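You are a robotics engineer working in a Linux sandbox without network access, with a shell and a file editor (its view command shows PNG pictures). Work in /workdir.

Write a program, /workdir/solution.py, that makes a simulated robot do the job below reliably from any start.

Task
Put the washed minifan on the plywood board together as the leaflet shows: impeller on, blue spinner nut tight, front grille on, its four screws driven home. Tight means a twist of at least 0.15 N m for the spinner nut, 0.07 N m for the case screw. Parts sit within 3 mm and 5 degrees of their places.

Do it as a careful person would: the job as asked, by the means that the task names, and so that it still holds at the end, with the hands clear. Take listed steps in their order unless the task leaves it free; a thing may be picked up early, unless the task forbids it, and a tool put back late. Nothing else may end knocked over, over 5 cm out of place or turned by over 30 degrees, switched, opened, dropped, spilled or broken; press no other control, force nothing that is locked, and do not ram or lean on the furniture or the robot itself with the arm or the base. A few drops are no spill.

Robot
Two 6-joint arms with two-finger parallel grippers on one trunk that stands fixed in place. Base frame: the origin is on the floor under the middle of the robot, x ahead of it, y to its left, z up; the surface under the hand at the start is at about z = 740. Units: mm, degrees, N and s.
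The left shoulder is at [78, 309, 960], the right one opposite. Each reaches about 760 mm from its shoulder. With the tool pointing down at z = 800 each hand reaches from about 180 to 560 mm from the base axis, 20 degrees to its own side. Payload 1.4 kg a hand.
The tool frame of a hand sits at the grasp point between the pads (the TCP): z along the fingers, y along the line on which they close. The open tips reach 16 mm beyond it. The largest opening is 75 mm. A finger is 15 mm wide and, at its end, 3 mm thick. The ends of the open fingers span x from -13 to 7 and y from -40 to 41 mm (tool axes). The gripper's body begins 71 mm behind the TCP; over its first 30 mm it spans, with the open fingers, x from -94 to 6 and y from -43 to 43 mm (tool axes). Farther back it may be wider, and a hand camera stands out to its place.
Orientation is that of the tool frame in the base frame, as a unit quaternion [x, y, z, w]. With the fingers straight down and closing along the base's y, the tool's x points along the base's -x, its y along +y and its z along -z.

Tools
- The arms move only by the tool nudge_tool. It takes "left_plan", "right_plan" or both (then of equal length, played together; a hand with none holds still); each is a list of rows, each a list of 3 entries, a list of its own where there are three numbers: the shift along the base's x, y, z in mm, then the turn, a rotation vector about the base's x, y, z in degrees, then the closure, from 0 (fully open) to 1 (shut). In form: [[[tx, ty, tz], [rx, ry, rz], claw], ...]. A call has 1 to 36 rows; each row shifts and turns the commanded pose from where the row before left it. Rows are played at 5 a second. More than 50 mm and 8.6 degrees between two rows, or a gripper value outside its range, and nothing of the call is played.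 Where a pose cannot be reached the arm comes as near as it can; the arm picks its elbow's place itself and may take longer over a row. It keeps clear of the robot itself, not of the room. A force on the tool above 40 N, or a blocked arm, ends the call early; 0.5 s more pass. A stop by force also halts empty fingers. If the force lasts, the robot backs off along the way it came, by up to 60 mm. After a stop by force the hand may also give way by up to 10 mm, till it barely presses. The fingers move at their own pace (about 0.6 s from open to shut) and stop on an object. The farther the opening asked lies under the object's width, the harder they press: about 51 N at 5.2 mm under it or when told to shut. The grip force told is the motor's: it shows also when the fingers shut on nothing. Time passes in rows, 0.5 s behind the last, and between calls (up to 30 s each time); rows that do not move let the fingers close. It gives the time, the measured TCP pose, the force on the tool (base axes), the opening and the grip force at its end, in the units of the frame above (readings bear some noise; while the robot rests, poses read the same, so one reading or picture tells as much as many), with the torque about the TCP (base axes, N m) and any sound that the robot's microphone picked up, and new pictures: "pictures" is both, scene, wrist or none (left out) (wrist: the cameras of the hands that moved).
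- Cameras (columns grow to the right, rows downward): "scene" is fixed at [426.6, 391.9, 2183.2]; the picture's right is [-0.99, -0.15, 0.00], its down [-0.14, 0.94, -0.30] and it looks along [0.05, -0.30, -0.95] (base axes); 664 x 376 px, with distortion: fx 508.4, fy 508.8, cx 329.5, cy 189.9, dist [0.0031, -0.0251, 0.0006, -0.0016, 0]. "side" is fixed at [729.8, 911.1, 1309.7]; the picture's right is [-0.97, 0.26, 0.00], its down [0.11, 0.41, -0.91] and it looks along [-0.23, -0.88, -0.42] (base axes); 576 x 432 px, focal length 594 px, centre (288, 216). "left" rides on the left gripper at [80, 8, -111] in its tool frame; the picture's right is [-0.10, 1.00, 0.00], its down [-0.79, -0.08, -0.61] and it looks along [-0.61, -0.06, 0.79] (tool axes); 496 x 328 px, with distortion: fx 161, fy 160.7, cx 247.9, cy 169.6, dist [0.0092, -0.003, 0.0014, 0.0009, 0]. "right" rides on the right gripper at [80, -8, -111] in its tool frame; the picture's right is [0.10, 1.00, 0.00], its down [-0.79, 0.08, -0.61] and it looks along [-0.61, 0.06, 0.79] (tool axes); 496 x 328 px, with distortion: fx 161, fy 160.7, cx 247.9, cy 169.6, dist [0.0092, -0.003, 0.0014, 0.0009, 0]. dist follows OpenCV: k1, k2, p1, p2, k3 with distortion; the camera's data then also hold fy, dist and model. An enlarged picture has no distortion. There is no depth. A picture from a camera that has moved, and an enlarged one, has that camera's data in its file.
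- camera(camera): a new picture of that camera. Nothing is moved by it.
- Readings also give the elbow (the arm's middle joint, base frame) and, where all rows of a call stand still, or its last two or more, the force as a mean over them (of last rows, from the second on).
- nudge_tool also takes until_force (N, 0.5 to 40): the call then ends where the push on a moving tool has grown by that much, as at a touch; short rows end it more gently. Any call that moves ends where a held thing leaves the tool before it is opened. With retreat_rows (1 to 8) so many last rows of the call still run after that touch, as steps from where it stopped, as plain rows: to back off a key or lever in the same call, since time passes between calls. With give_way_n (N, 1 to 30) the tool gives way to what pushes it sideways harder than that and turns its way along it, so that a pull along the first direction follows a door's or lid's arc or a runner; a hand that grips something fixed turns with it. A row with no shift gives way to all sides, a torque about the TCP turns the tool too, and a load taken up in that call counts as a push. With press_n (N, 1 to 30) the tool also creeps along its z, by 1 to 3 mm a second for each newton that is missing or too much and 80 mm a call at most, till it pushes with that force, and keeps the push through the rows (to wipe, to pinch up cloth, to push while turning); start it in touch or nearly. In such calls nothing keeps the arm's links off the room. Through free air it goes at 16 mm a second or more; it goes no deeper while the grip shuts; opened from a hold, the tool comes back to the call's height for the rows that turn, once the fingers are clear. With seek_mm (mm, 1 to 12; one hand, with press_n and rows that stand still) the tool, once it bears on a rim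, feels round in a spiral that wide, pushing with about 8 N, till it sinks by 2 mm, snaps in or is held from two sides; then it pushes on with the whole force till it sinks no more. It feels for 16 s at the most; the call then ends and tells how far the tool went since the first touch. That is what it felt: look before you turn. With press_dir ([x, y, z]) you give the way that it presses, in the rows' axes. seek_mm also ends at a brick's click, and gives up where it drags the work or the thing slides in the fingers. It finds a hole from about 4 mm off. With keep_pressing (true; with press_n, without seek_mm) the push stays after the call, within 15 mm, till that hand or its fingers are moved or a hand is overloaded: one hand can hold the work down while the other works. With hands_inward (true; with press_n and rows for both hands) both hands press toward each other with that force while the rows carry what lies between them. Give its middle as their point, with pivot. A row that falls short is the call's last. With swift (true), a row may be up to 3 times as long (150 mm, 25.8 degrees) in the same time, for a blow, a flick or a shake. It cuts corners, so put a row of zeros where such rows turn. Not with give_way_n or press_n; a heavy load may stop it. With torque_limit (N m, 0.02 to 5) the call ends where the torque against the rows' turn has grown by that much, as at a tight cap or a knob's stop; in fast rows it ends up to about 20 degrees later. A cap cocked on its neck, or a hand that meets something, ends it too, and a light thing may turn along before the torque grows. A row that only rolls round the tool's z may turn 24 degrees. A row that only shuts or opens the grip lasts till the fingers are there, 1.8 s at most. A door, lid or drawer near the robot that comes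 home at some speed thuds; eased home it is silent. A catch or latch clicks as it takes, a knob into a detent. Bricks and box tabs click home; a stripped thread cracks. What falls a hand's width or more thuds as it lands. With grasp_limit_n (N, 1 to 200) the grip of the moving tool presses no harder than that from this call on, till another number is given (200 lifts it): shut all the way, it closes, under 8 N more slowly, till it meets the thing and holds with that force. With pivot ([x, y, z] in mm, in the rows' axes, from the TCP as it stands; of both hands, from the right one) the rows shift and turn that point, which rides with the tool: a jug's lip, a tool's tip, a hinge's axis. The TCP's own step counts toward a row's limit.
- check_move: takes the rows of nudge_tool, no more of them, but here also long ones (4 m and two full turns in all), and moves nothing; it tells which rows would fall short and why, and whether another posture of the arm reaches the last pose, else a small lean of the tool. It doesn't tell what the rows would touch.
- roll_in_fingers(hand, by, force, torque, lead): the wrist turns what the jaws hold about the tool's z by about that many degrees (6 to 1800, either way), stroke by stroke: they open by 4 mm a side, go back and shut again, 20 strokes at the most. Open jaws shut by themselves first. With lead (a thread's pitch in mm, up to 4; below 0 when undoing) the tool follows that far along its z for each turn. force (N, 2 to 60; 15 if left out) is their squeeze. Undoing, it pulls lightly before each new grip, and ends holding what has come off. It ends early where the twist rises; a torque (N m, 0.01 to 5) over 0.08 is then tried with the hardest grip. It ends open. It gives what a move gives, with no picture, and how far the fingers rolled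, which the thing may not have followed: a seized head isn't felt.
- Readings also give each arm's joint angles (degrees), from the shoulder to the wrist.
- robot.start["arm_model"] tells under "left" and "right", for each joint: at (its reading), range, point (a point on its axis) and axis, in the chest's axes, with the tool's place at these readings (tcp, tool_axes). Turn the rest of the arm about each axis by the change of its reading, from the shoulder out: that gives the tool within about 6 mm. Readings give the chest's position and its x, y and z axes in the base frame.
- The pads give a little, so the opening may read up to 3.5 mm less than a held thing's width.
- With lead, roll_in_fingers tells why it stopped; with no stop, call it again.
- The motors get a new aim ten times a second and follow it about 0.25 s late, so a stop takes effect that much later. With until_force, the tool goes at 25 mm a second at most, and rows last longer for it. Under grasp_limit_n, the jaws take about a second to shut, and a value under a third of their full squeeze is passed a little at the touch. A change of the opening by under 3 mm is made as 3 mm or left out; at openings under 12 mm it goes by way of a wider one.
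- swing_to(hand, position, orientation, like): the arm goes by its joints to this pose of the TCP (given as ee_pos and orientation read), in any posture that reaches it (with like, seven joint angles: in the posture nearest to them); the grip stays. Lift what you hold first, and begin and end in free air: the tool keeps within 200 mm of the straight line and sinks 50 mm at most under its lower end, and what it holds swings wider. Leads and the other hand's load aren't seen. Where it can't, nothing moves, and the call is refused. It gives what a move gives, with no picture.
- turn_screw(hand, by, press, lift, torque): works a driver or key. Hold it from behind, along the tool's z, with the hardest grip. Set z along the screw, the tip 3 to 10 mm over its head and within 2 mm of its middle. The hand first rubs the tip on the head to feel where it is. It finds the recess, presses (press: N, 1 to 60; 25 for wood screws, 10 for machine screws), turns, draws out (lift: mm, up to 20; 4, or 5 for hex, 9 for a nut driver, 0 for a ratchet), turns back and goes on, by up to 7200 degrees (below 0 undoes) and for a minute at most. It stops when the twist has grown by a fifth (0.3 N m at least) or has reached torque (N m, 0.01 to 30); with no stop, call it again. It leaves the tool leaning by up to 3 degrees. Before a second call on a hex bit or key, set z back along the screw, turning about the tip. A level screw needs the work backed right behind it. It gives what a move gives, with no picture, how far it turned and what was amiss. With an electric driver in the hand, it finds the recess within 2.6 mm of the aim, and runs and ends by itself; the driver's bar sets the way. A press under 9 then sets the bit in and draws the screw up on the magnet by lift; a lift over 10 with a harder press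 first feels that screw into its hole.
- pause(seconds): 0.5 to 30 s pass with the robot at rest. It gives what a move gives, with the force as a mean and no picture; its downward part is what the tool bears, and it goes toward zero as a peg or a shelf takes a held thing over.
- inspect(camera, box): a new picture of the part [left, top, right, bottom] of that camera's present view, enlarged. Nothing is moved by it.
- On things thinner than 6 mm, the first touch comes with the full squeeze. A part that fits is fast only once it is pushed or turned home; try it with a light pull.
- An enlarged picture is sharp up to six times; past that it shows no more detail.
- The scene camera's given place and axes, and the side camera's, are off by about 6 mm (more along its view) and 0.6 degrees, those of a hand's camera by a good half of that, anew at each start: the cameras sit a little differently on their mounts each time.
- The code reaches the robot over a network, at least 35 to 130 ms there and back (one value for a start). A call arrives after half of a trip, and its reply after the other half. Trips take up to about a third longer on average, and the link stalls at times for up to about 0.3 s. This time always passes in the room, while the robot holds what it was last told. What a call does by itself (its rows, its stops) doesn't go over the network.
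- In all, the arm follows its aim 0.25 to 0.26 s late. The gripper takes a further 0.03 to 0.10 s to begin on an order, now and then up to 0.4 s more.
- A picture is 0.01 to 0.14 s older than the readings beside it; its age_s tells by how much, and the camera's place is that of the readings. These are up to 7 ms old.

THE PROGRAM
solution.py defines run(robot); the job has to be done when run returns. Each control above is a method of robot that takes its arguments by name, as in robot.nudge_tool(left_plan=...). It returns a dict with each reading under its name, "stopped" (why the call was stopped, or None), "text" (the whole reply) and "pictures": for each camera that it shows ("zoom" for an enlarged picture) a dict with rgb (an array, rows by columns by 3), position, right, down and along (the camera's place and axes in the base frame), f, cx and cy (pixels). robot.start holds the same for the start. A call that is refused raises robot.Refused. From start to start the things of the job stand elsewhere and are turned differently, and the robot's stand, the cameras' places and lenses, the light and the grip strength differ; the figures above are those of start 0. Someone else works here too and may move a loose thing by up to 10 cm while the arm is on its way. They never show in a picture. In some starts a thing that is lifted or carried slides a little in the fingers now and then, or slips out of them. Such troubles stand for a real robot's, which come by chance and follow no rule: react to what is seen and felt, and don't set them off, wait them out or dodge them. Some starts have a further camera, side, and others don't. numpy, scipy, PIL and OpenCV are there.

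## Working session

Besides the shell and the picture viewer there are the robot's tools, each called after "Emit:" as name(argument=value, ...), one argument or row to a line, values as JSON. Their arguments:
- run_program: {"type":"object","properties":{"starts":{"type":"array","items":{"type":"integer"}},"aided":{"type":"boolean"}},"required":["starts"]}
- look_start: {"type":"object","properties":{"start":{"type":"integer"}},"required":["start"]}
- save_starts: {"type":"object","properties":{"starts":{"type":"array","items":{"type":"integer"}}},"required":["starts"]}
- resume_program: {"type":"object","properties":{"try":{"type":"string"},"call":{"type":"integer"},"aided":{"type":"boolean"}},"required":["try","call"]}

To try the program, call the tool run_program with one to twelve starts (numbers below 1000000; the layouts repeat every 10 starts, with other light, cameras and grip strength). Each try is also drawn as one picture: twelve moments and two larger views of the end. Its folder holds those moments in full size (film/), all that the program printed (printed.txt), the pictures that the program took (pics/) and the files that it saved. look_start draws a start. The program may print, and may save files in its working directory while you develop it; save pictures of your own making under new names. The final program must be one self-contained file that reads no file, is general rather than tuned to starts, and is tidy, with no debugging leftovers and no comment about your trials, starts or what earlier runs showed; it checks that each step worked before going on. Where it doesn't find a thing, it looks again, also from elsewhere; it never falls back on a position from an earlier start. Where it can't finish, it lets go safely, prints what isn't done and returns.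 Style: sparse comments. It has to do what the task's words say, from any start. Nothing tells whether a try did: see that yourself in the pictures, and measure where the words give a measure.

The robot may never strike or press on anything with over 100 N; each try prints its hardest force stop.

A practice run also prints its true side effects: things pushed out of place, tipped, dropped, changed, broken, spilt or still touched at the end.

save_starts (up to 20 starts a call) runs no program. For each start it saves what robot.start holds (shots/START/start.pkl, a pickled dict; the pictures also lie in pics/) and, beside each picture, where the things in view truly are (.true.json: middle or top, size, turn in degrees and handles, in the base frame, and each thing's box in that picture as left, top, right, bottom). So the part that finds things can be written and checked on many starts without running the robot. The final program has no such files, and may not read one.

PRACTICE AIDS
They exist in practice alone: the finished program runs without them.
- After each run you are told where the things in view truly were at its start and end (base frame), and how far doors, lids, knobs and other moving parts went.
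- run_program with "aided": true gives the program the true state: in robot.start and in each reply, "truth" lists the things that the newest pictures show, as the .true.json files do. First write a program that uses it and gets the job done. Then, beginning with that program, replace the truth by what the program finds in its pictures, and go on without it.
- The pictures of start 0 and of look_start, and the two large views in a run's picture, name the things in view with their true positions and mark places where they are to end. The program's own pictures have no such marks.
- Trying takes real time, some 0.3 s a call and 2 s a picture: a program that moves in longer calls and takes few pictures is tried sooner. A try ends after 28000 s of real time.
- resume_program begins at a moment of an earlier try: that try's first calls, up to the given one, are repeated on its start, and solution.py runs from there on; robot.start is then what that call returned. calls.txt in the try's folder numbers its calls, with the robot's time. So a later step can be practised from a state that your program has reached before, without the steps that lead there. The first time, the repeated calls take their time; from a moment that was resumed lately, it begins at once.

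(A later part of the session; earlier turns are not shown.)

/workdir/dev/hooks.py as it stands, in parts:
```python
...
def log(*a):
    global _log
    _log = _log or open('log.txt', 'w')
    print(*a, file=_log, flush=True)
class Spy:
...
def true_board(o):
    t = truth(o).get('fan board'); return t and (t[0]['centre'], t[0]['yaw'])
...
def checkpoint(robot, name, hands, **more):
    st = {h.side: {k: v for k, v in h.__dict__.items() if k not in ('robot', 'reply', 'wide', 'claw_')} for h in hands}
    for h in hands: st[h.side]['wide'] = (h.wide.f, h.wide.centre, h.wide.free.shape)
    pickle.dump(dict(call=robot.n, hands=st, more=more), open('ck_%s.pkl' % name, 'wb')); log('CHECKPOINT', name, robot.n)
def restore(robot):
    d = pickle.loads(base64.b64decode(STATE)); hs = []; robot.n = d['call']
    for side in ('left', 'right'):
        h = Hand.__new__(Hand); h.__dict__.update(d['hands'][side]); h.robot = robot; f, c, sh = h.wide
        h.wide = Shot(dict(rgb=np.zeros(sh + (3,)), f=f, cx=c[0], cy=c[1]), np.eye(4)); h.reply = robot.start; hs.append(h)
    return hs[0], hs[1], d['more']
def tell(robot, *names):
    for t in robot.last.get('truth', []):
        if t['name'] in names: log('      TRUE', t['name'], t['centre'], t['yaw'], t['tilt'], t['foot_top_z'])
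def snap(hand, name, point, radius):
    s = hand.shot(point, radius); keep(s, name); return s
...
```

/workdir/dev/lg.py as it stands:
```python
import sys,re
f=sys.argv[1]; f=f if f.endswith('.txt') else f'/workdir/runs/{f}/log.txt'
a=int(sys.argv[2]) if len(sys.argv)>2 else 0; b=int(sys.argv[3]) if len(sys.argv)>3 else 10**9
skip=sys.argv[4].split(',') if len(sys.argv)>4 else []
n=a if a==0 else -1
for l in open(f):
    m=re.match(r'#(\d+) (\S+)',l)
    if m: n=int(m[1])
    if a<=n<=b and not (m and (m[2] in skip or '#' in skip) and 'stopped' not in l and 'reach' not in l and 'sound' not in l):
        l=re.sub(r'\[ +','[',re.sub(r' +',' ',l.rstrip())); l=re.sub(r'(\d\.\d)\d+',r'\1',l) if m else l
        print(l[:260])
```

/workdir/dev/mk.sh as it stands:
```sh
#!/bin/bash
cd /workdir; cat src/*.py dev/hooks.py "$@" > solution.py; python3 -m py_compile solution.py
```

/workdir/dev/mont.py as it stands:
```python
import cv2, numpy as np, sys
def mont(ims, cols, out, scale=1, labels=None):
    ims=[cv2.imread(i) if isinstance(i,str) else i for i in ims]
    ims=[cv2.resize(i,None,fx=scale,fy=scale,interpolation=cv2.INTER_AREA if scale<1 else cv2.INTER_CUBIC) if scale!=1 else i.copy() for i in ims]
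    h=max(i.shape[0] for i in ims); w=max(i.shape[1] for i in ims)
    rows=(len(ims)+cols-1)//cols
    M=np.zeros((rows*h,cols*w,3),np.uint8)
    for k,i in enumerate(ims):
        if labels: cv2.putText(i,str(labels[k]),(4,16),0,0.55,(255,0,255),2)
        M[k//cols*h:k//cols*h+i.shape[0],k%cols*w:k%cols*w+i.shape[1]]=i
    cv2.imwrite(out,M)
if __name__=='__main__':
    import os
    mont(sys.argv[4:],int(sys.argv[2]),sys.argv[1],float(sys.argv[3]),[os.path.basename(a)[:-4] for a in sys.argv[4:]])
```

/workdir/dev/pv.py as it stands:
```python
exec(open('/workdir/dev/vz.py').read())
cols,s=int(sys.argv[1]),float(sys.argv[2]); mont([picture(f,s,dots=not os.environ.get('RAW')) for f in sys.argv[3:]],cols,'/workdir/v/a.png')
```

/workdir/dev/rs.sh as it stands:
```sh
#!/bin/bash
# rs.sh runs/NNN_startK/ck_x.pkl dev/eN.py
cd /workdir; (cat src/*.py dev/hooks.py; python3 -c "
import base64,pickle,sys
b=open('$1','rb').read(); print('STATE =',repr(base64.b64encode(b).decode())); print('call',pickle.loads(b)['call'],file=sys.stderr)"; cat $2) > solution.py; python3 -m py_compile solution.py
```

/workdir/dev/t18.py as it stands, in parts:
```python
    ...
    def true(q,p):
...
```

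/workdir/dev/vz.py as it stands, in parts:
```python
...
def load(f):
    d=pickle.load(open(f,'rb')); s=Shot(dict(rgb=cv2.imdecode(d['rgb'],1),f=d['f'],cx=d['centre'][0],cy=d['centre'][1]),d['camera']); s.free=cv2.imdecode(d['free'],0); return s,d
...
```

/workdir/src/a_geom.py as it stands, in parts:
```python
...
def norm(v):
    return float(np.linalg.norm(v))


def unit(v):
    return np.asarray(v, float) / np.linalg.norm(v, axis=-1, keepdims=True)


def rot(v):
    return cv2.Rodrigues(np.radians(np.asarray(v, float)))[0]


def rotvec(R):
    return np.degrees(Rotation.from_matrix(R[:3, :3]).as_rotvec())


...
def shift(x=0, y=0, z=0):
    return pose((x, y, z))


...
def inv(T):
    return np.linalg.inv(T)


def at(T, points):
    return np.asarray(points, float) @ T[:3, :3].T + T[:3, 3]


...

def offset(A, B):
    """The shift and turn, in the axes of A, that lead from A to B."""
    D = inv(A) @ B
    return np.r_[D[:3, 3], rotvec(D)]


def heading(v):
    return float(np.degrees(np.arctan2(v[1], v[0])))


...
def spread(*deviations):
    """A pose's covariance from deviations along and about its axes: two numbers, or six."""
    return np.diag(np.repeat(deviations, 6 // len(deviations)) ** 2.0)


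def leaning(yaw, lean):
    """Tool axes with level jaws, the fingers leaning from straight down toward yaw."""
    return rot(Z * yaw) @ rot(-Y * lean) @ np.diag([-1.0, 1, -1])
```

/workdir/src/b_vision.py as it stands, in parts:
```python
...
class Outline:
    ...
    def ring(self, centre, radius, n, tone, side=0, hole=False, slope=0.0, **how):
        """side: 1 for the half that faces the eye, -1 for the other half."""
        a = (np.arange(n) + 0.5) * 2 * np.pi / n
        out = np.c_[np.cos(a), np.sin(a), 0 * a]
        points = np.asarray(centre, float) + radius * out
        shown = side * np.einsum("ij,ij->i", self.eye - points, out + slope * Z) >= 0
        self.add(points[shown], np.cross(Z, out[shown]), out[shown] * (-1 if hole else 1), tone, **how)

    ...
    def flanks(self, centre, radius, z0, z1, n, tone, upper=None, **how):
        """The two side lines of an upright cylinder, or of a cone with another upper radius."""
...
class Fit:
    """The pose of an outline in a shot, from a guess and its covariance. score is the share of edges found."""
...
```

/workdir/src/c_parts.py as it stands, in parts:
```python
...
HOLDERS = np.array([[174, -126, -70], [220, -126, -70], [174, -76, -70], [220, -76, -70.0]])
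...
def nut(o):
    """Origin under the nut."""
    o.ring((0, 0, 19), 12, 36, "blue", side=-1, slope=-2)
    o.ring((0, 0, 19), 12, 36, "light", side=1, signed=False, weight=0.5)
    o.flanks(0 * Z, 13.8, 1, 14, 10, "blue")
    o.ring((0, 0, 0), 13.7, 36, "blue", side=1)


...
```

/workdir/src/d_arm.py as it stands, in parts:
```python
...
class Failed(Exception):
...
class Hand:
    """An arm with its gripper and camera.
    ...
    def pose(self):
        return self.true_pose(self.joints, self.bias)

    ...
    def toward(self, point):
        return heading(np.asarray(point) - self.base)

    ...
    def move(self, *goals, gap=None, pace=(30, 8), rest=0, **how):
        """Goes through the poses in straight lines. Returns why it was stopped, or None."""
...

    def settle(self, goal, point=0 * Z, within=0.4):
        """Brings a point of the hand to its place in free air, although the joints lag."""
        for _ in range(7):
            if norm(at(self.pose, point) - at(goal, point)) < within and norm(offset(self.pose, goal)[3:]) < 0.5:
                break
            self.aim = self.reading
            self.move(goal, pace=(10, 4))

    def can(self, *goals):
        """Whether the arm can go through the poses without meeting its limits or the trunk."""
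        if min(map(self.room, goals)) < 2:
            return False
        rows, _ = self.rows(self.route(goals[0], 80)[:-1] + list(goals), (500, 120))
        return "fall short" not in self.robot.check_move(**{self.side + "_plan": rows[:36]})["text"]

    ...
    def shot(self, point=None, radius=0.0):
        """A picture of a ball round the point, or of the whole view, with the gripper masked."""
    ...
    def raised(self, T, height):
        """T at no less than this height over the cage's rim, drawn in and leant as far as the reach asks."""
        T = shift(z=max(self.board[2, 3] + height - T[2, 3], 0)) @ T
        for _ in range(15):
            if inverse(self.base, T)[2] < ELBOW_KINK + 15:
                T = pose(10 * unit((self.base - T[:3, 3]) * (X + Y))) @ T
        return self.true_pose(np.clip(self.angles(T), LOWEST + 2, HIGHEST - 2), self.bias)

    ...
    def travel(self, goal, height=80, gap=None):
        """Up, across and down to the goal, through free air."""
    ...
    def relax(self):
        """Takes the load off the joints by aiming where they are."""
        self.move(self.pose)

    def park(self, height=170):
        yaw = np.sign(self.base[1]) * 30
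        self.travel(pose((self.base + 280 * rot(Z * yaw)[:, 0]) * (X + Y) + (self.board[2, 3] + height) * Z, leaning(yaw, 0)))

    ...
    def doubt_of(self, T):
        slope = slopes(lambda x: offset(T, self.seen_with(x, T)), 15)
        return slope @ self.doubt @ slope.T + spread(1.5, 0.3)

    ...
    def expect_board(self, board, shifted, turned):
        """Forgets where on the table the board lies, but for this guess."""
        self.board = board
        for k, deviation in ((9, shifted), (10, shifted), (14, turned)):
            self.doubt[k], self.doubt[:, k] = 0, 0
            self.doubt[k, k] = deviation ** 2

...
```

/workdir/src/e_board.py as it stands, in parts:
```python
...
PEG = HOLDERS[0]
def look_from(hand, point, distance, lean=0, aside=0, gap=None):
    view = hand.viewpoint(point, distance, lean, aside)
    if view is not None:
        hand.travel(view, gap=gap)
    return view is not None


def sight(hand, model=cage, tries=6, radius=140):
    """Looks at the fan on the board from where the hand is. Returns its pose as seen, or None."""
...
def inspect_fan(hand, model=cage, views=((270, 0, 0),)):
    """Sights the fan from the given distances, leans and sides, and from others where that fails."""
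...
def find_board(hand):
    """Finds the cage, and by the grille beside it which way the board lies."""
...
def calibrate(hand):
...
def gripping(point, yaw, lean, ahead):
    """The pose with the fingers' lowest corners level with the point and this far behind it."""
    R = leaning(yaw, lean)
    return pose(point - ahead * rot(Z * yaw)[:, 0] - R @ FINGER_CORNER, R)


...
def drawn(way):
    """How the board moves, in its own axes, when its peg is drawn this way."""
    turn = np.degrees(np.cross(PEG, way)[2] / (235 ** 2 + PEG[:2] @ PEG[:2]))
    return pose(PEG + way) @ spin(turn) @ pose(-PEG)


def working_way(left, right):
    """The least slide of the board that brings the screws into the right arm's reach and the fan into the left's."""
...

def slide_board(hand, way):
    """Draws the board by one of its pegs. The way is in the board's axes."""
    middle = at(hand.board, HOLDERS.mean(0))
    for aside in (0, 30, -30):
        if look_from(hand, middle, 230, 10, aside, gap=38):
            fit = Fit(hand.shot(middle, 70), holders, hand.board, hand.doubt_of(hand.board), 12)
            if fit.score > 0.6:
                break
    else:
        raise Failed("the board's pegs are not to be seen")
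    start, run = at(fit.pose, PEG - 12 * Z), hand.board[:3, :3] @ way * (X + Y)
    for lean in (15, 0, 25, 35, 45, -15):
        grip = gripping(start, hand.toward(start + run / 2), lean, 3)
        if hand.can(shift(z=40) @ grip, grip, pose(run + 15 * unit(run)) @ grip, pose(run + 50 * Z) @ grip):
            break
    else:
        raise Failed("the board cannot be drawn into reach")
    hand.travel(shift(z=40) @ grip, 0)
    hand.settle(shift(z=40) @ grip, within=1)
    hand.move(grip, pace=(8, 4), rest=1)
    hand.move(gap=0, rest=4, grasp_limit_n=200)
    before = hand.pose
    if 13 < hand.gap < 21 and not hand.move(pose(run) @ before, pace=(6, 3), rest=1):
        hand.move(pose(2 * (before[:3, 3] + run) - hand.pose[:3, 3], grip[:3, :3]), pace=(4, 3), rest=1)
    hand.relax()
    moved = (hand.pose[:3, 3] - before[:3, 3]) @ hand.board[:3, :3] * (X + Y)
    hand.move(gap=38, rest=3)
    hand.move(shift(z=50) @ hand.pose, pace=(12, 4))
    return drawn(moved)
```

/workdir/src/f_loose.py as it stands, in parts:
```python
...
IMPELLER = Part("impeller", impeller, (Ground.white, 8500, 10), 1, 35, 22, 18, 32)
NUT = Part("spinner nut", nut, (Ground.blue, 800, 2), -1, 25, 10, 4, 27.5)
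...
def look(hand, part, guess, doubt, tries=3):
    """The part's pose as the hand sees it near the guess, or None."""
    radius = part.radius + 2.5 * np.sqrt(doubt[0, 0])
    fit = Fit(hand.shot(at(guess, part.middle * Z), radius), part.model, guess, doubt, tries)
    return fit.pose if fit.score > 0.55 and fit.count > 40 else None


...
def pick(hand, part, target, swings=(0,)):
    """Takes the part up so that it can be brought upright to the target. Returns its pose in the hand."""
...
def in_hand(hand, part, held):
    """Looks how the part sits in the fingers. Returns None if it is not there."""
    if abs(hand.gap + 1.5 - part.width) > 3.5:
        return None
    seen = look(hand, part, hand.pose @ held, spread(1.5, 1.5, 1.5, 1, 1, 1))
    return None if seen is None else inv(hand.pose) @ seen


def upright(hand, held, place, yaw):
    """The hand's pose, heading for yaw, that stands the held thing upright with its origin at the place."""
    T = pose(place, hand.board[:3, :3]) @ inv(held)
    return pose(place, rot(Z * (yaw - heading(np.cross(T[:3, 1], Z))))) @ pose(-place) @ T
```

```bash
cd /workdir && python3 - <<'EOF'
s=open('src/e_board.py').read()
i=s.index('def slide_board')
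s=s[:i]+'''def grip_peg(hand, run):
    """Takes the board by one of its pegs, so that the arm can draw it along the run."""
    middle = at(hand.board, HOLDERS.mean(0))
    find = lambda: Fit(hand.shot(middle, 70), holders, hand.board, hand.doubt_of(hand.board), 12)
    for aside in (0, 30, -30, 0):
        fit = find() if look_from(hand, middle, 230, 10, aside, gap=38) else None
        if fit is None or fit.score < 0.6:
            continue
        start = at(fit.pose, PEG - 12 * Z)
        grips = (gripping(start, hand.toward(start + run / 2), lean, 3) for lean in (15, 0, 25, 35, 45, -15))
        grip = next((T for T in grips if hand.can(shift(z=40) @ T, T, pose(run + 15 * unit(run)) @ T, pose(run + 50 * Z) @ T)), None)
        if grip is None:
            break
        hand.travel(shift(z=40) @ grip, 0)
        fit = find()
        grip = pose((fit.score > 0.5) * (at(fit.pose, PEG - 12 * Z) - start)) @ grip
        hand.move(shift(z=30) @ grip, grip, pace=(8, 4), rest=1)
        hand.settle(grip, within=1.5)
        hand.move(gap=0, rest=4, grasp_limit_n=200)
        if 13 < hand.gap < 21:
            return
        hand.move(gap=38, rest=3)
    raise Failed("the board could not be taken by its peg")


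def slide_board(hand, way):
    """Draws the board this way, in its own axes. Returns how it has moved."""
    run = hand.board[:3, :3] @ way * (X + Y)
    grip_peg(hand, run)
    before = hand.pose
    if not hand.move(pose(run) @ before, pace=(6, 3), rest=1):
        hand.move(pose(2 * (before[:3, 3] + run) - hand.pose[:3, 3], before[:3, :3]), pace=(4, 3), rest=1)
    hand.relax()
    moved = (hand.pose[:3, 3] - before[:3, 3]) @ hand.board[:3, :3] * (X + Y)
    hand.move(gap=38, rest=3)
    hand.move(shift(z=50) @ hand.pose, pace=(12, 4))
    return drawn(moved)
'''
open('src/e_board.py','w').write(s)
s=open('src/d_arm.py').read()
s=s.replace('''    def settle(self, goal, point=0 * Z, within=0.4):
        """Brings a point of the hand to its place in free air, although the joints lag."""
        for _ in range(7):
            if norm(at(self.pose, point) - at(goal, point)) < within and norm(offset(self.pose, goal)[3:]) < 0.5:
                break
''','''    def settle(self, goal, point=0 * Z, within=0.6):
        """Brings a point of the hand to its place in free air, although the joints lag."""
        for _ in range(5):
            miss = (at(self.pose, point) - at(goal, point)) * (1, 1, 0.5)
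            if norm(miss) < within and norm(offset(self.pose, goal)[3:]) < within:
                break
''')
open('src/d_arm.py','w').write(s)
EOF
cat > dev/e12.py <<'EOF'
def prepare(robot):
    R,L=Hand(robot,'right'),Hand(robot,'left')
    L.park(); find_board(R); calibrate(R); log('board',R.board[:3,3],heading(R.board[:3,0]),R.bias,true_board(robot.last))
    L.expect_board(R.board,25,4)
    way=working_way(L,R); log('way',way); home=R.board
    D=slide_board(R,way if way is not None else np.array([180,-100,0.]))
    R.expect_board(R.board@D,12,4); inspect_fan(R); L.expect_board(R.board,15,3); log('again',working_way(L,R),R.board[:3,3],heading(R.board[:3,0]),true_board(robot.last))
    R.park(); calibrate(L); log('board',L.board[:3,3],heading(L.board[:3,0]),L.bias); L.park()
    checkpoint(robot,'ready',(L,R),home=home)
    return L,R,home
def run(robot):
    robot=Spy(robot); L,R,home=prepare(robot); h=R
    held=pick(h,IMPELLER,h.board@shift(z=-41)); log('held',held[:3,3]); tell(robot,'fan impeller')
    yaw=h.toward(h.board[:3,3])
    h.travel(upright(h,held,at(h.board,25*Z),yaw),90)
    held=in_hand(h,IMPELLER,held); log('held',held[:3,3],rotvec(held))
    seen=sight(h); log('seen',seen is not None)
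    seen=h.board if seen is None else seen
    h.settle(upright(h,held,at(seen,4*Z),yaw),held[:3,3])
    for z in range(0,-46,-8):
        h.move(upright(h,held,at(seen,z*Z),yaw),pace=(2,2)); p=at(inv(seen)@h.pose,held[:3,3]); log('   z',z,p)
        if p[2]-z>6: break
    h.relax(); h.move(gap=56,rest=3); h.move(shift(z=50)@h.pose,pace=(10,4)); snap(h,'after',at(seen,-10*Z),60); tell(robot,'fan impeller')
    R.park(); checkpoint(robot,'imp',(L,R),home=home)
    h=L
    held=pick(h,NUT,h.board,(-45,45)); log('held',held[:3,3],rotvec(held)); 
    yaw=h.toward(h.board[:3,3])+45
    h.travel(upright(h,held,at(h.board,25*Z),yaw),70)
    held=in_hand(h,NUT,held); log('held',held[:3,3],rotvec(held)); tell(robot,'spinner nut')
    seen=sight(h); log('seen',seen is not None)
    snap(h,'nut_over',at(h.board,10*Z),40)
    checkpoint(robot,'nut_over',(L,R),held=held,seen=seen,home=home,yaw=yaw)
EOF
dev/mk.sh dev/e12.py
```

```text
(no output)
```

Emit:
run_program(
  starts=[0,2,4,3],
  aided=true,
)

```text
start 0: the program crashed; ended at 138 s after 89 calls; force stops 0; side effects: wf spinner is still touched; picture: runs/017_start0/film.png
truly, at the start (base frame, mm): fan impeller middle [490.0, -245.0, 769.0], turned -139.0 degrees; front grille middle [790.0, 112.0, 773.0], turned -139.0 degrees; spinner nut middle [606.0, 134.0, 763.0], turned -139.0 degrees; case screw middle [386.0, -70.0, 773.0], turned -139.0 degrees; case screw middle [384.0, -138.0, 773.0], turned -139.0 degrees; case screw middle [352.0, -100.0, 773.0], turned -139.0 degrees; cross screwdriver middle [353.0, -263.0, 769.0], turned -49.0 degrees; motor cage middle [606.0, -58.0, 797.0], turned -139.0 degrees; fan board middle [600.0, -51.0, 780.0], turned -139.0 degrees; perfume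 box middle [140.0, -479.0, 758.0], turned -142.0 degrees; hair oil box middle [196.0, -543.0, 757.0], turned -137.0 degrees
truly, at the end (base frame, mm): fan impeller middle [512.0, -80.0, 815.0], turned -114.0 degrees; front grille middle [696.0, 91.0, 773.0], turned -137.0 degrees; spinner nut middle [510.0, -81.0, 877.0], turned -108.0 degrees; case screw middle [333.0, -146.0, 773.0], turned -137.0 degrees; case screw middle [299.0, -109.0, 773.0], turned -137.0 degrees; case screw middle [300.0, -177.0, 773.0], turned -137.0 degrees; case screw middle [266.0, -140.0, 773.0], turned -137.0 degrees; motor cage middle [518.0, -86.0, 797.0], turned -137.0 degrees; fan board middle [512.0, -80.0, 780.0], turned -137.0 degrees; cross screwdriver middle [275.0, -304.0, 769.0], turned -46.0 degrees; hair oil box middle [196.0, -543.0, 757.0], turned -137.0 degrees; perfume box middle [140.0, -479.0, 758.0], turned -142.0 degrees; serum box middle [251.0, -608.0, 755.0], turned -136.0 degrees; fan leaflet middle [780.0, -283.0, 873.0], turned -132.0 degrees; mascara box middle [307.0, -672.0, 751.0], turned -134.0 degrees; night cream box middle [105.0, -621.0, 760.0], turned -132.0 degrees
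Traceback (most recent call last):
  File "solution.py", line 1032, in run
    held=in_hand(h,NUT,held); log('held',held[:3,3],rotvec(held)); tell(robot,'spinner nut')
                                         ~~~~^^^^^^
TypeError: 'NoneType' object is not subscriptable

start 2: the program crashed; ended at 151 s after 93 calls; force stops 0; side effects: wf spinner is still touched; picture: runs/017_start2/film.png
truly, at the start (base frame, mm): fan impeller middle [661.0, -109.0, 769.0], turned -76.0 degrees; front grille middle [480.0, 321.0, 773.0], turned -76.0 degrees; spinner nut middle [377.0, 149.0, 763.0], turned -9.0 degrees; case screw middle [458.0, -122.0, 773.0], turned -76.0 degrees; case screw middle [517.0, -154.0, 773.0], turned -76.0 degrees; case screw middle [469.0, -166.0, 773.0], turned -76.0 degrees; cross screwdriver middle [615.0, -238.0, 769.0], turned 14.0 degrees; motor cage middle [547.0, 80.0, 797.0], turned -76.0 degrees; fan board middle [539.0, 78.0, 780.0], turned -76.0 degrees
truly, at the end (base frame, mm): fan impeller middle [483.0, -26.0, 815.0], turned -51.0 degrees; front grille middle [427.0, 218.0, 773.0], turned -77.0 degrees; spinner nut middle [482.0, -27.0, 876.0], turned 41.0 degrees; case screw middle [450.0, -214.0, 773.0], turned -77.0 degrees; case screw middle [402.0, -225.0, 773.0], turned -77.0 degrees; case screw middle [461.0, -258.0, 773.0], turned -77.0 degrees; case screw middle [412.0, -269.0, 773.0], turned -77.0 degrees; motor cage middle [491.0, -24.0, 797.0], turned -77.0 degrees; fan board middle [483.0, -26.0, 780.0], turned -77.0 degrees; cross screwdriver middle [558.0, -342.0, 769.0], turned 14.0 degrees; fan leaflet middle [824.0, 102.0, 873.0], turned -80.0 degrees
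Traceback (most recent call last):
  File "solution.py", line 1032, in run
    held=in_hand(h,NUT,held); log('held',held[:3,3],rotvec(held)); tell(robot,'spinner nut')
                                         ~~~~^^^^^^
TypeError: 'NoneType' object is not subscriptable

start 4: the program crashed; ended at 58 s after 36 calls; force stops 0; side effects: none; picture: runs/017_start4/film.png
truly, at the start (base frame, mm): fan impeller middle [525.0, -180.0, 769.0], turned -135.0 degrees; front grille middle [796.0, 199.0, 773.0], turned -135.0 degrees; spinner nut middle [618.0, 223.0, 763.0], turned -77.0 degrees; case screw middle [443.0, -50.0, 773.0], turned -135.0 degrees; case screw middle [407.0, -14.0, 773.0], turned -135.0 degrees; case screw middle [411.0, -82.0, 773.0], turned -135.0 degrees; case screw middle [376.0, -46.0, 773.0], turned -135.0 degrees; cross screwdriver middle [390.0, -209.0, 769.0], turned -45.0 degrees; perfume box middle [195.0, -441.0, 758.0], turned -138.0 degrees; motor cage middle [626.0, 16.0, 797.0], turned -135.0 degrees; hair oil box middle [255.0, -501.0, 757.0], turned -133.0 degrees
truly, at the end (base frame, mm): fan impeller middle [386.0, -210.0, 769.0], turned -135.0 degrees; front grille middle [662.0, 167.0, 773.0], turned -135.0 degrees; spinner nut middle [484.0, 193.0, 763.0], turned -78.0 degrees; case screw middle [303.0, -78.0, 773.0], turned -135.0 degrees; hair oil box middle [255.0, -501.0, 757.0], turned -133.0 degrees; perfume box middle [195.0, -441.0, 758.0], turned -138.0 degrees; serum box middle [316.0, -561.0, 755.0], turned -132.0 degrees; night cream box middle [171.0, -586.0, 760.0], turned -128.0 degrees; mascara box middle [376.0, -620.0, 751.0], turned -130.0 degrees; cross screwdriver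 middle [250.0, -237.0, 769.0], turned -45.0 degrees; soap box middle [110.0, -526.0, 754.0], turned -131.0 degrees; powder box middle [231.0, -646.0, 751.0], turned -141.0 degrees; lipstick box middle [291.0, -706.0, 752.0], turned -139.0 degrees
Traceback (most recent call last):
  File "solution.py", line 1015, in run
    robot=Spy(robot); L,R,home=prepare(robot); h=R
                               ~~~~~~~^^^^^^^
  File "solution.py", line 1011, in prepare
    R.park(); calibrate(L); log('board',L.board[:3,3],heading(L.board[:3,0]),L.bias); L.park()
    ~~~~~~^^
  File "solution.py", line 643, in park
    self.travel(pose((self.base + 280 * rot(Z * yaw)[:, 0]) * (X + Y) + (self.board[2, 3] + height) * Z, leaning(yaw, 0)))
    ~~~~~~~~~~~^^^^^^^^^^^^^^^^^^^^^^^^^^^^^^^^^^^^^^^^^^^^^^^^^^^^^^^^^^^^^^^^^^^^^^^^^^^^^^^^^^^^^^^^^^^^^^^^^^^^^^^^^^^
  File "solution.py", line 635, in travel
    raise Failed(f"the {self.side} arm was stopped on its way: {stopped}")
<run_path>.Failed: the right arm was stopped on its way: out of reach

start 3: the program crashed; ended at 154 s after 94 calls; force stops 0; side effects: wf spinner is still touched; picture: runs/017_start3/film.png
truly, at the start (base frame, mm): fan impeller middle [656.0, -106.0, 769.0], turned -95.0 degrees; front grille middle [625.0, 359.0, 773.0], turned -95.0 degrees; spinner nut middle [477.0, 247.0, 763.0], turned -95.0 degrees; case screw middle [510.0, -57.0, 773.0], turned -95.0 degrees; case screw middle [460.0, -52.0, 773.0], turned -95.0 degrees; case screw middle [506.0, -102.0, 773.0], turned -95.0 degrees; case screw middle [456.0, -97.0, 773.0], turned -95.0 degrees; perfume box middle [566.0, -517.0, 758.0], turned -98.0 degrees; cross screwdriver middle [570.0, -214.0, 769.0], turned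 -5.0 degrees
truly, at the end (base frame, mm): fan impeller middle [488.0, -37.0, 815.0], turned -58.0 degrees; front grille middle [502.0, 214.0, 773.0], turned -93.0 degrees; spinner nut middle [481.0, -52.0, 876.0], turned -53.0 degrees; case screw middle [404.0, -208.0, 773.0], turned -93.0 degrees; case screw middle [354.0, -206.0, 773.0], turned -93.0 degrees; case screw middle [402.0, -253.0, 773.0], turned -93.0 degrees; case screw middle [352.0, -251.0, 773.0], turned -93.0 degrees; motor cage middle [496.0, -37.0, 797.0], turned -93.0 degrees; fan board middle [488.0, -37.0, 780.0], turned -93.0 degrees; cross screwdriver middle [473.0, -362.0, 769.0], turned -2.0 degrees; perfume box middle [566.0, -517.0, 758.0], turned -98.0 degrees; soap box middle [555.0, -636.0, 754.0], turned -91.0 degrees; fan leaflet middle [884.0, 70.0, 873.0], turned -94.0 degrees; hair oil box middle [651.0, -525.0, 757.0], turned -93.0 degrees
Traceback (most recent call last):
  File "solution.py", line 1032, in run
    held=in_hand(h,NUT,held); log('held',held[:3,3],rotvec(held)); tell(robot,'spinner nut')
                                         ~~~~^^^^^^
TypeError: 'NoneType' object is not subscriptable
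```

```bash
cd /workdir && for s in 0 2 3; do echo == $s; python3 dev/lg.py 017_start$s 0 999 '#' | grep -v "_cage" | tail -24; done; python3 dev/lg.py 017_start4 30 99; python3 dev/pv.py 3 0.75 $(for s in 0 2 3; do ls runs/017_start$s/f*_nut.pkl | head -2|tail -1; done) $(for s in 0 2 3; do ls runs/017_start$s/f*_nut.pkl | tail -1; done)
```

```text
== 0
 f012_holders score 0.80 n 111 off [0.69 -2.54 0.3 -0.02 -0.32 0.05] 0.2s
again [10. -10. 0.] [515.02 -77.79 841.08] -136.36356020175361 ([512.0, -80.0, 780.0], -137.0)
 f014_open_fingers score 0.88 n 114 off [-6.63 -4.14 3.3 0.06 -0.1 0.04] 0.3s
board [517.84 -81.11 841.01] -136.71210641691547 [0.03 0.26 0.39 -1.04 1.77 -0.12 -0.97 0.19 2.27]
CHECKPOINT ready 43
 f018_impeller score 0.93 n 80 off [-6.98 -13.59 0.68 0.01 -0.18 -0. ] 0.2s
 f019_impeller score 0.88 n 80 off [0.5 -0.25 0.33 0.1 0. 0. ] 0.1s
held [6.71 0. 33.4 ]
 TRUE fan impeller [412.0, -281.0, 792.0] -137.0 0 [776.0, 807.0]
 f020_impeller score 0.76 n 48 off [0.05 -0.12 0.71 -0.02 0.5 0. ] 0.1s
held [6.68 0.06 32.69] [164.28 -60.42 -17.03]
seen True
 z 0 [-0.37 0.11 0.08]
 z -8 [0.55 -0.21 -7.83]
 z -16 [-0.14 -0.79 -13.85]
 z -24 [-0.09 -1.36 -22.35]
 z -32 [0.16 -1.15 -30.35]
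 z -40 [0.32 -0.71 -37.95]
 TRUE fan impeller [512.0, -80.0, 815.0] -114.0 0 [800.0, 830.0]
CHECKPOINT imp 75
 f022_nut score 0.67 n 88 off [0.13 -0.22 -3.27 0.84 0.35 -0. ] 0.2s
 f023_nut score 0.60 n 84 off [-1.07 -1.84 2.4 -0.8 0.1 -0. ] 0.1s
held [6.42 0. 20.08] [125.1 -81.94 -47.88]
 f024_nut score 0.39 n 50 off [0.01 -0.05 0.37 -0.08 -0.19 -0. ] 0.1s
== 2
 f012_holders score 0.79 n 108 off [0.69 -1.7 -1.81 0.25 0.01 0.25] 0.2s
again [0. -10. 0.] [484.24 -25.76 840.84] -75.97499449470257 ([483.0, -26.0, 780.0], -77.0)
 f014_open_fingers score 0.94 n 111 off [1.05 3.88 -0.5 -0.25 -0.09 -0.01] 0.2s
board [485.51 -27.21 840.79] -76.56010142696739 [-0. 0.16 0.18 -1.11 0.47 -1.15 -0.46 0.06 2.46]
CHECKPOINT ready 44
 f018_impeller score 0.94 n 80 off [-25.82 23.85 0.55 -0.07 -0.08 0. ] 0.1s
 f019_impeller score 0.88 n 80 off [-0.96 0.02 1.34 0.17 -0.11 0. ] 0.1s
held [8.41 0. 32. ]
 TRUE fan impeller [604.0, -212.0, 793.0] -76.0 0 [777.0, 809.0]
 f020_impeller score 0.87 n 49 off [0.11 -0.69 -1.14 0.13 0.04 -0. ] 0.1s
held [9.41 -0.18 32.87] [112.37 -122.12 -18.15]
seen True
 z 0 [-0.26 1.19 2.46]
 z -8 [-1.26 0.43 -5.13]
 z -16 [-0.98 -0.61 -12.63]
 z -24 [-0.68 -0.61 -22.62]
 z -32 [-0.95 -1.1 -28.6 ]
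 z -40 [-1.15 -1.25 -37.38]
 TRUE fan impeller [483.0, -26.0, 815.0] -51.0 0 [800.0, 830.0]
CHECKPOINT imp 77
 f022_nut score 0.63 n 87 off [-3.08 -1.34 -1.45 0.44 -0.45 -0. ] 0.2s
 f023_nut score 0.67 n 89 off [0.63 -0.28 0.75 -0.64 0.14 -0. ] 0.1s
held [5.22 0. 20.46] [43.73 -150.47 -9.91]
 f024_nut score 0.47 n 57 off [0.67 0.33 -0.23 0.12 0.14 0. ] 0.1s
== 3
 f015_holders score 0.80 n 104 off [2.31 -0.99 -1.46 0.17 -0.1 0.03] 0.2s
again [0. -10. 0.] [489.57 -37.73 840.67] -92.00913230443959 ([488.0, -37.0, 780.0], -93.0)
 f017_open_fingers score 0.92 n 116 off [-3.69 0.49 4.27 0.02 0.02 -0.16] 0.2s
board [490.62 -39.55 840.63] -92.79894402147112 [0.18 0.31 0.24 -4.37 0. -1.46 0.17 -0.56 2.5 ]
CHECKPOINT ready 44
 f021_impeller score 0.91 n 80 off [-5.52 4.97 1.01 -0.06 -0.18 0. ] 0.2s
 f022_impeller score 0.90 n 80 off [-0.22 -0.72 -0.25 -0.04 0. 0. ] 0.1s
held [7.17 0. 33.34]
 TRUE fan impeller [554.0, -249.0, 791.0] -85.0 1 [775.0, 807.0]
 f023_impeller score 0.84 n 48 off [0.08 0.88 1.32 -0.15 -0.35 -0. ] 0.1s
held [6.07 -0.2 32.2 ] [130.01 -113.86 -12.91]
seen False
 z 0 [-0.13 -1.85 -0.11]
 z -8 [-0.97 -1.5 -7.12]
 z -16 [-0.72 -2.32 -14.78]
 z -24 [-0.95 -2.92 -24.47]
 z -32 [-0.1 -2.54 -32.58]
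 z -40 [-0.22 -2.37 -38.66]
 TRUE fan impeller [488.0, -37.0, 815.0] -58.0 0 [800.0, 830.0]
CHECKPOINT imp 76
 f025_nut score 0.68 n 88 off [-0.8 -1.43 -2.56 0.64 -0.57 -0. ] 0.2s
 f026_nut score 0.71 n 90 off [-0.15 -0.3 2.23 -0.53 0.73 -0. ] 0.3s
held [4.63 0. 20.15] [74.66 -135.03 -18.71]
 f027_nut score 0.38 n 62 off [0.5 0.22 -0.18 -0.69 -0.21 0. ] 0.1s
#31 travel t52.9 r at [433.2 184.6 168.4] err [0. 0. 0.] [-0. -0. -0.] F [2.7 -0.1 1.4] M [0.0, 0.0, 0.0] gap 38.0 0.1 out of reach right hand out of reach, approached as far as the arm can: row 19 (row 19: joint 4 at its end (1 is at the shoulder); short by 5
#32 travel t53.6 r at [431.6 185.1 169.7] err [0. 0. 0.] [-0. -0. -0.] F [-1.9 -0.1 -0.9] M [0.0, -0.0, -0.0] gap 38.0 0.0 out of reach right hand out of reach, approached as far as the arm can: row 1 (row 1: joint 4 at its end (1 is at the shoulder); short by
#33 travel t54.8 r at [433.1 185.3 167.3] err [0. 0. 0.] [-0. 0. 0.] F [0.8 -1.3 1.1] M [-0.0, 0.0, 0.0] gap 38.0 0.1 out of reach right hand out of reach, approached as far as the arm can: row 3 (row 3: joint 4 at its end (1 is at the shoulder); short by 4.0 
#34 travel t55.6 r at [432.3 186.6 167.3] err [0. 0. 0.] [-0. 0. 0.] F [-2. 1. -0.9] M [-0.0, -0.0, 0.0] gap 38.0 0.1 out of reach right hand out of reach, approached as far as the arm can: row 1 (row 1: joint 4 at its end (1 is at the shoulder); short by 21.0
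#35 travel t57.1 r at [432.2 187.6 172.3 ] err [0. 0. 0.] [0. 0. 0.] F [1.7 -0.7 0.6] M [0.0, 0.0, 0.0] gap 38.0 0.1 out of reach right hand out of reach, approached as far as the arm can: row 5 (row 5: joint 4 at its end (1 is at the shoulder); short by 8.0 m
#36 travel t57.9 r at [431.2 189.9 173.5] err [0. 0. 0.] [0. -0. 0.] F [-0.7 0.2 -0.7] M [0.0, -0.0, -0.0] gap 38.0 0.1 out of reach right hand out of reach, approached as far as the arm can: row 1 (row 1: joint 4 at its end (1 is at the shoulder); short by 20
```

View /workdir/v/a.png

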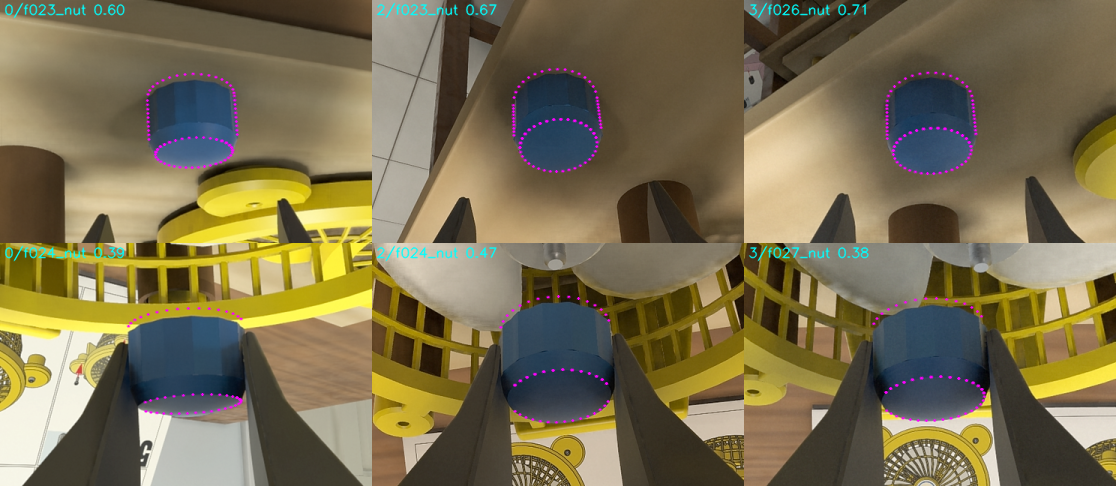

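```bash
cd /workdir && grep -o '"name": "spinner nut"[^}]*' shots/0/pics/*scene.true.json | head -2; python3 - <<'EOF'
import json,glob
for f in glob.glob('/workdir/shots/0/pics/*scene*.true.json'):
    d=json.load(open(f)); d=d if isinstance(d,list) else d.get('things',d)
    for t in d:
        if t['name'] in('spinner nut','case screw','front grille'): print(t)
EOF
cat > dev/t21.py <<'EOF'
exec(open('/workdir/dev/vz.py').read())
import itertools
S=[load(f) for f in sorted(glob.glob('/workdir/runs/017_start*/f*_nut.pkl'))]
def mk(z0,rt,rb,zs):
    def m(o):
        o.ring((0, 0, 19), rt, 36, "blue", side=-1, slope=-2)
        o.ring((0, 0, 19), rt, 36, "light", side=1, signed=False, weight=0.5)
        o.flanks(0 * Z, rb, z0+1, zs-1, 10, "blue")
        o.ring((0, 0, z0), rb, 36, "blue", side=1)
    return m
for z0 in (1,2,3):
  for rt in (11.3,12,12.6):
    for rb in (13.6,14):
        F=[Fit(s,mk(z0,rt,rb,14),d['guess'],d['doubt'],2) for s,d in S]
        print(z0,rt,rb,np.round([f.score for f in F],2),round(np.mean([f.score for f in F]),3),np.round([offset(d['guess'],f.pose)[2] for f,(s,d) in zip(F,S)][::3],1))
EOF
python3 dev/t21.py
```

```text
"name": "spinner nut", "centre": [606.0, 134.0, 763.0], "size": [28.0, 27.0, 19.0], "yaw": -139.0, "tilt": 0, "foot_top_z": [754.0, 773.0], "box": [274, 249, 285, 259]
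{'name': 'front grille', 'centre': [790.0, 112.0, 773.0], 'size': [203.0, 203.0, 39.0], 'yaw': -139.0, 'tilt': 0, 'foot_top_z': [754.0, 793.0], 'box': [172, 192, 263, 282]}
{'name': 'spinner nut', 'centre': [606.0, 134.0, 763.0], 'size': [28.0, 27.0, 19.0], 'yaw': -139.0, 'tilt': 0, 'foot_top_z': [754.0, 773.0], 'box': [274, 249, 285, 259]}
{'name': 'case screw', 'centre': [386.0, -70.0, 773.0], 'size': [9.0, 9.0, 19.0], 'yaw': -139.0, 'tilt': 0, 'foot_top_z': [764.0, 782.0]}
{'name': 'case screw', 'centre': [384.0, -138.0, 773.0], 'size': [9.0, 9.0, 19.0], 'yaw': -139.0, 'tilt': 0, 'foot_top_z': [764.0, 782.0]}
{'name': 'case screw', 'centre': [352.0, -100.0, 773.0], 'size': [9.0, 9.0, 19.0], 'yaw': -139.0, 'tilt': 0, 'foot_top_z': [764.0, 782.0]}
1 11.3 13.6 [0.54 0.57 0.56 0.48 0.52 0.47 0.52 0.63 0.46] 0.528 [0.2 1.8 0.7]
1 11.3 14 [0.5  0.47 0.47 0.48 0.52 0.45 0.51 0.49 0.43] 0.479 [-3.2 -1.7 -3. ]
1 12 13.6 [0.75 0.7  0.47 0.7  0.72 0.58 0.75 0.61 0.46] 0.639 [-1.7 -1.1 -1.1]
1 12 14 [0.62 0.64 0.4  0.62 0.67 0.46 0.66 0.72 0.4 ] 0.576 [-4.7 -2.9 -4.4]
1 12.6 13.6 [0.72 0.62 0.58 0.67 0.69 0.55 0.67 0.48 0.5 ] 0.609 [-6.6 -6.7 -6.9]
1 12.6 14 [0.79 0.66 0.4  0.72 0.77 0.53 0.77 0.66 0.38] 0.633 [-8.1 -8.1 -7.9]
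2 11.3 13.6 [0.51 0.62 0.59 0.49 0.61 0.53 0.52 0.64 0.5 ] 0.557 [1.1 2.3 1.3]
2 11.3 14 [0.45 0.63 0.56 0.48 0.46 0.46 0.5  0.59 0.5 ] 0.516 [-2.1 -1.3 -2.3]
2 12 13.6 [0.78 0.72 0.71 0.74 0.79 0.61 0.77 0.75 0.58] 0.717 [-1.2 -0.6 -0.8]
2 12 14 [0.67 0.8  0.69 0.67 0.79 0.63 0.69 0.85 0.58] 0.707 [-3.4 -2.8 -3.7]
2 12.6 13.6 [0.69 0.49 0.66 0.66 0.57 0.47 0.67 0.46 0.47] 0.571 [-4.8 -5.9 -6.2]
2 12.6 14 [0.79 0.68 0.69 0.73 0.62 0.5  0.78 0.58 0.49] 0.651 [-7.4 -7.6 -7.5]
3 11.3 13.6 [0.47 0.62 0.55 0.51 0.61 0.59 0.51 0.73 0.55] 0.571 [3.2 3.2 2.2]
3 11.3 14 [0.38 0.58 0.58 0.46 0.54 0.52 0.46 0.55 0.54] 0.513 [-0.1 -0.6 -1.7]
3 12 13.6 [0.77 0.65 0.59 0.75 0.7  0.49 0.79 0.67 0.47] 0.654 [-0.6 -0.2 -0.5]
3 12 14 [0.66 0.66 0.6  0.7  0.68 0.49 0.71 0.74 0.5 ] 0.637 [-2.1 -2.5 -3.1]
3 12.6 13.6 [0.65 0.62 0.51 0.62 0.56 0.49 0.62 0.55 0.43] 0.561 [-3.5 -5.4 -4.3]
3 12.6 14 [0.76 0.58 0.51 0.72 0.58 0.47 0.78 0.61 0.42] 0.603 [-7.2 -7.  -7. ]
```

```bash
cd /workdir && python3 - <<'EOF'
s=open('src/c_parts.py').read()
s=s.replace('''    o.ring((0, 0, 19), 12, 36, "blue", side=-1, slope=-2)
    o.ring((0, 0, 19), 12, 36, "light", side=1, signed=False, weight=0.5)
    o.flanks(0 * Z, 13.8, 1, 14, 10, "blue")
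    o.ring((0, 0, 0), 13.7, 36, "blue", side=1)''','''    o.ring((0, 0, 19), 11.9, 36, "blue", side=-1, slope=-2)
    o.ring((0, 0, 19), 11.9, 36, "light", side=1, signed=False, weight=0.3)
    o.flanks(0 * Z, 13.7, 3, 13, 10, "blue")
    o.ring((0, 0, 2), 13.7, 36, "blue", side=1)''')
open('src/c_parts.py','w').write(s)
s=open('src/d_arm.py').read()
s=s.replace('''        self.travel(pose((self.base + 280 * rot(Z * yaw)[:, 0]) * (X + Y) + (self.board[2, 3] + height) * Z, leaning(yaw, 0)))''',
'''        self.travel(self.raised(pose((self.base + 300 * rot(Z * yaw)[:, 0]) * (X + Y), leaning(yaw, 10)), height))''')
open('src/d_arm.py','w').write(s)
s=open('src/a_geom.py').read()
s=s.replace('''def offset(A, B):''','''def swung(T, point, angle):
    """T turned round the upright through the point."""
    return pose(point, rot(Z * angle)) @ pose(-point) @ T


def offset(A, B):''')
open('src/a_geom.py','w').write(s)
EOF
cat > dev/e13.py <<'EOF'
def run(robot):
    robot=Spy(robot); L,R,more=restore(robot); h=L; home=more['home']
    held=pick(h,NUT,h.board,(-45,45)); log('held',held[:3,3],rotvec(held)); 
    yaw=h.toward(h.board[:3,3])+45
    h.travel(upright(h,held,at(h.board,12*Z),yaw),70)
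    held=in_hand(h,NUT,held); log('held',held[:3,3],rotvec(held)); tell(robot,'spinner nut')
    seen=sight(h); log('seen',seen is not None); seen=h.board if seen is None else seen
    h.settle(upright(h,held,at(seen,4*Z),yaw),held[:3,3])
    snap(h,'nut_over',at(h.board,5*Z),25); tell(robot,'spinner nut')
    checkpoint(robot,'nut_over',(L,R),held=held,seen=seen,home=home,yaw=yaw)
    where=lambda: at(inv(seen)@h.pose,held[:3,3])
    for z in range(2,-9,-2):
        h.move(upright(h,held,at(seen,z*Z),yaw),pace=(1,2)); log('   z',z,where())
    snap(h,'nut_on',at(h.board,5*Z),25); tell(robot,'spinner nut','fan impeller')
    c=seen[:3,3]
    for k in range(8):
        z=where()[2]; T=upright(h,held,at(seen,(z-3)*Z),yaw)
        h.move(*[swung(T,c,-a) for a in np.arange(7.5,91,7.5)]); log('  turned',where())
        h.relax(); h.move(gap=36,rest=2)
        s=look(h,NUT,seen@shift(z=z),spread(2,2,2,1,1,.1)); tell(robot,'spinner nut','fan impeller'); 
        if s is not None: log('   nut',offset(seen,s)[:3])
        T=upright(h,held,at(seen,z*Z),yaw)
        h.move(*[swung(T,c,-a) for a in np.arange(82.5,-1,-7.5)]); h.settle(T,held[:3,3],1.0); h.move(gap=0,rest=5)
    checkpoint(robot,'nut_8',(L,R),held=held,seen=seen,home=home,yaw=yaw)
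EOF
dev/rs.sh runs/017_start2/ck_imp.pkl dev/e13.py
```

```text
call 77
```

Emit:
resume_program(
  try="017_start2",
  call=77,
  aided=true,
)

```text
start 2: the program ran to its end; ended at 250 s after 81 calls; force stops 0; side effects: wf spinner is still touched; picture: runs/018_start2/film.png
truly, at the start (base frame, mm): fan impeller middle [661.0, -109.0, 769.0], turned -76.0 degrees; front grille middle [480.0, 321.0, 773.0], turned -76.0 degrees; spinner nut middle [377.0, 149.0, 763.0], turned -9.0 degrees; case screw middle [458.0, -122.0, 773.0], turned -76.0 degrees; case screw middle [517.0, -154.0, 773.0], turned -76.0 degrees; case screw middle [469.0, -166.0, 773.0], turned -76.0 degrees; cross screwdriver middle [615.0, -238.0, 769.0], turned 14.0 degrees; motor cage middle [547.0, 80.0, 797.0], turned -76.0 degrees; fan board middle [539.0, 78.0, 780.0], turned -76.0 degrees
truly, at the end (base frame, mm): fan impeller middle [483.0, -25.0, 815.0], turned -52.0 degrees; front grille middle [427.0, 218.0, 773.0], turned -77.0 degrees; spinner nut middle [483.0, -26.0, 843.0], turned 45.0 degrees; case screw middle [450.0, -214.0, 773.0], turned -77.0 degrees; case screw middle [402.0, -225.0, 773.0], turned -77.0 degrees; case screw middle [461.0, -258.0, 773.0], turned -77.0 degrees; case screw middle [412.0, -269.0, 773.0], turned -77.0 degrees; motor cage middle [491.0, -24.0, 797.0], turned -77.0 degrees; fan board middle [483.0, -26.0, 780.0], turned -77.0 degrees; cross screwdriver middle [558.0, -342.0, 769.0], turned 14.0 degrees; fan leaflet middle [824.0, 102.0, 873.0], turned -80.0 degrees
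```

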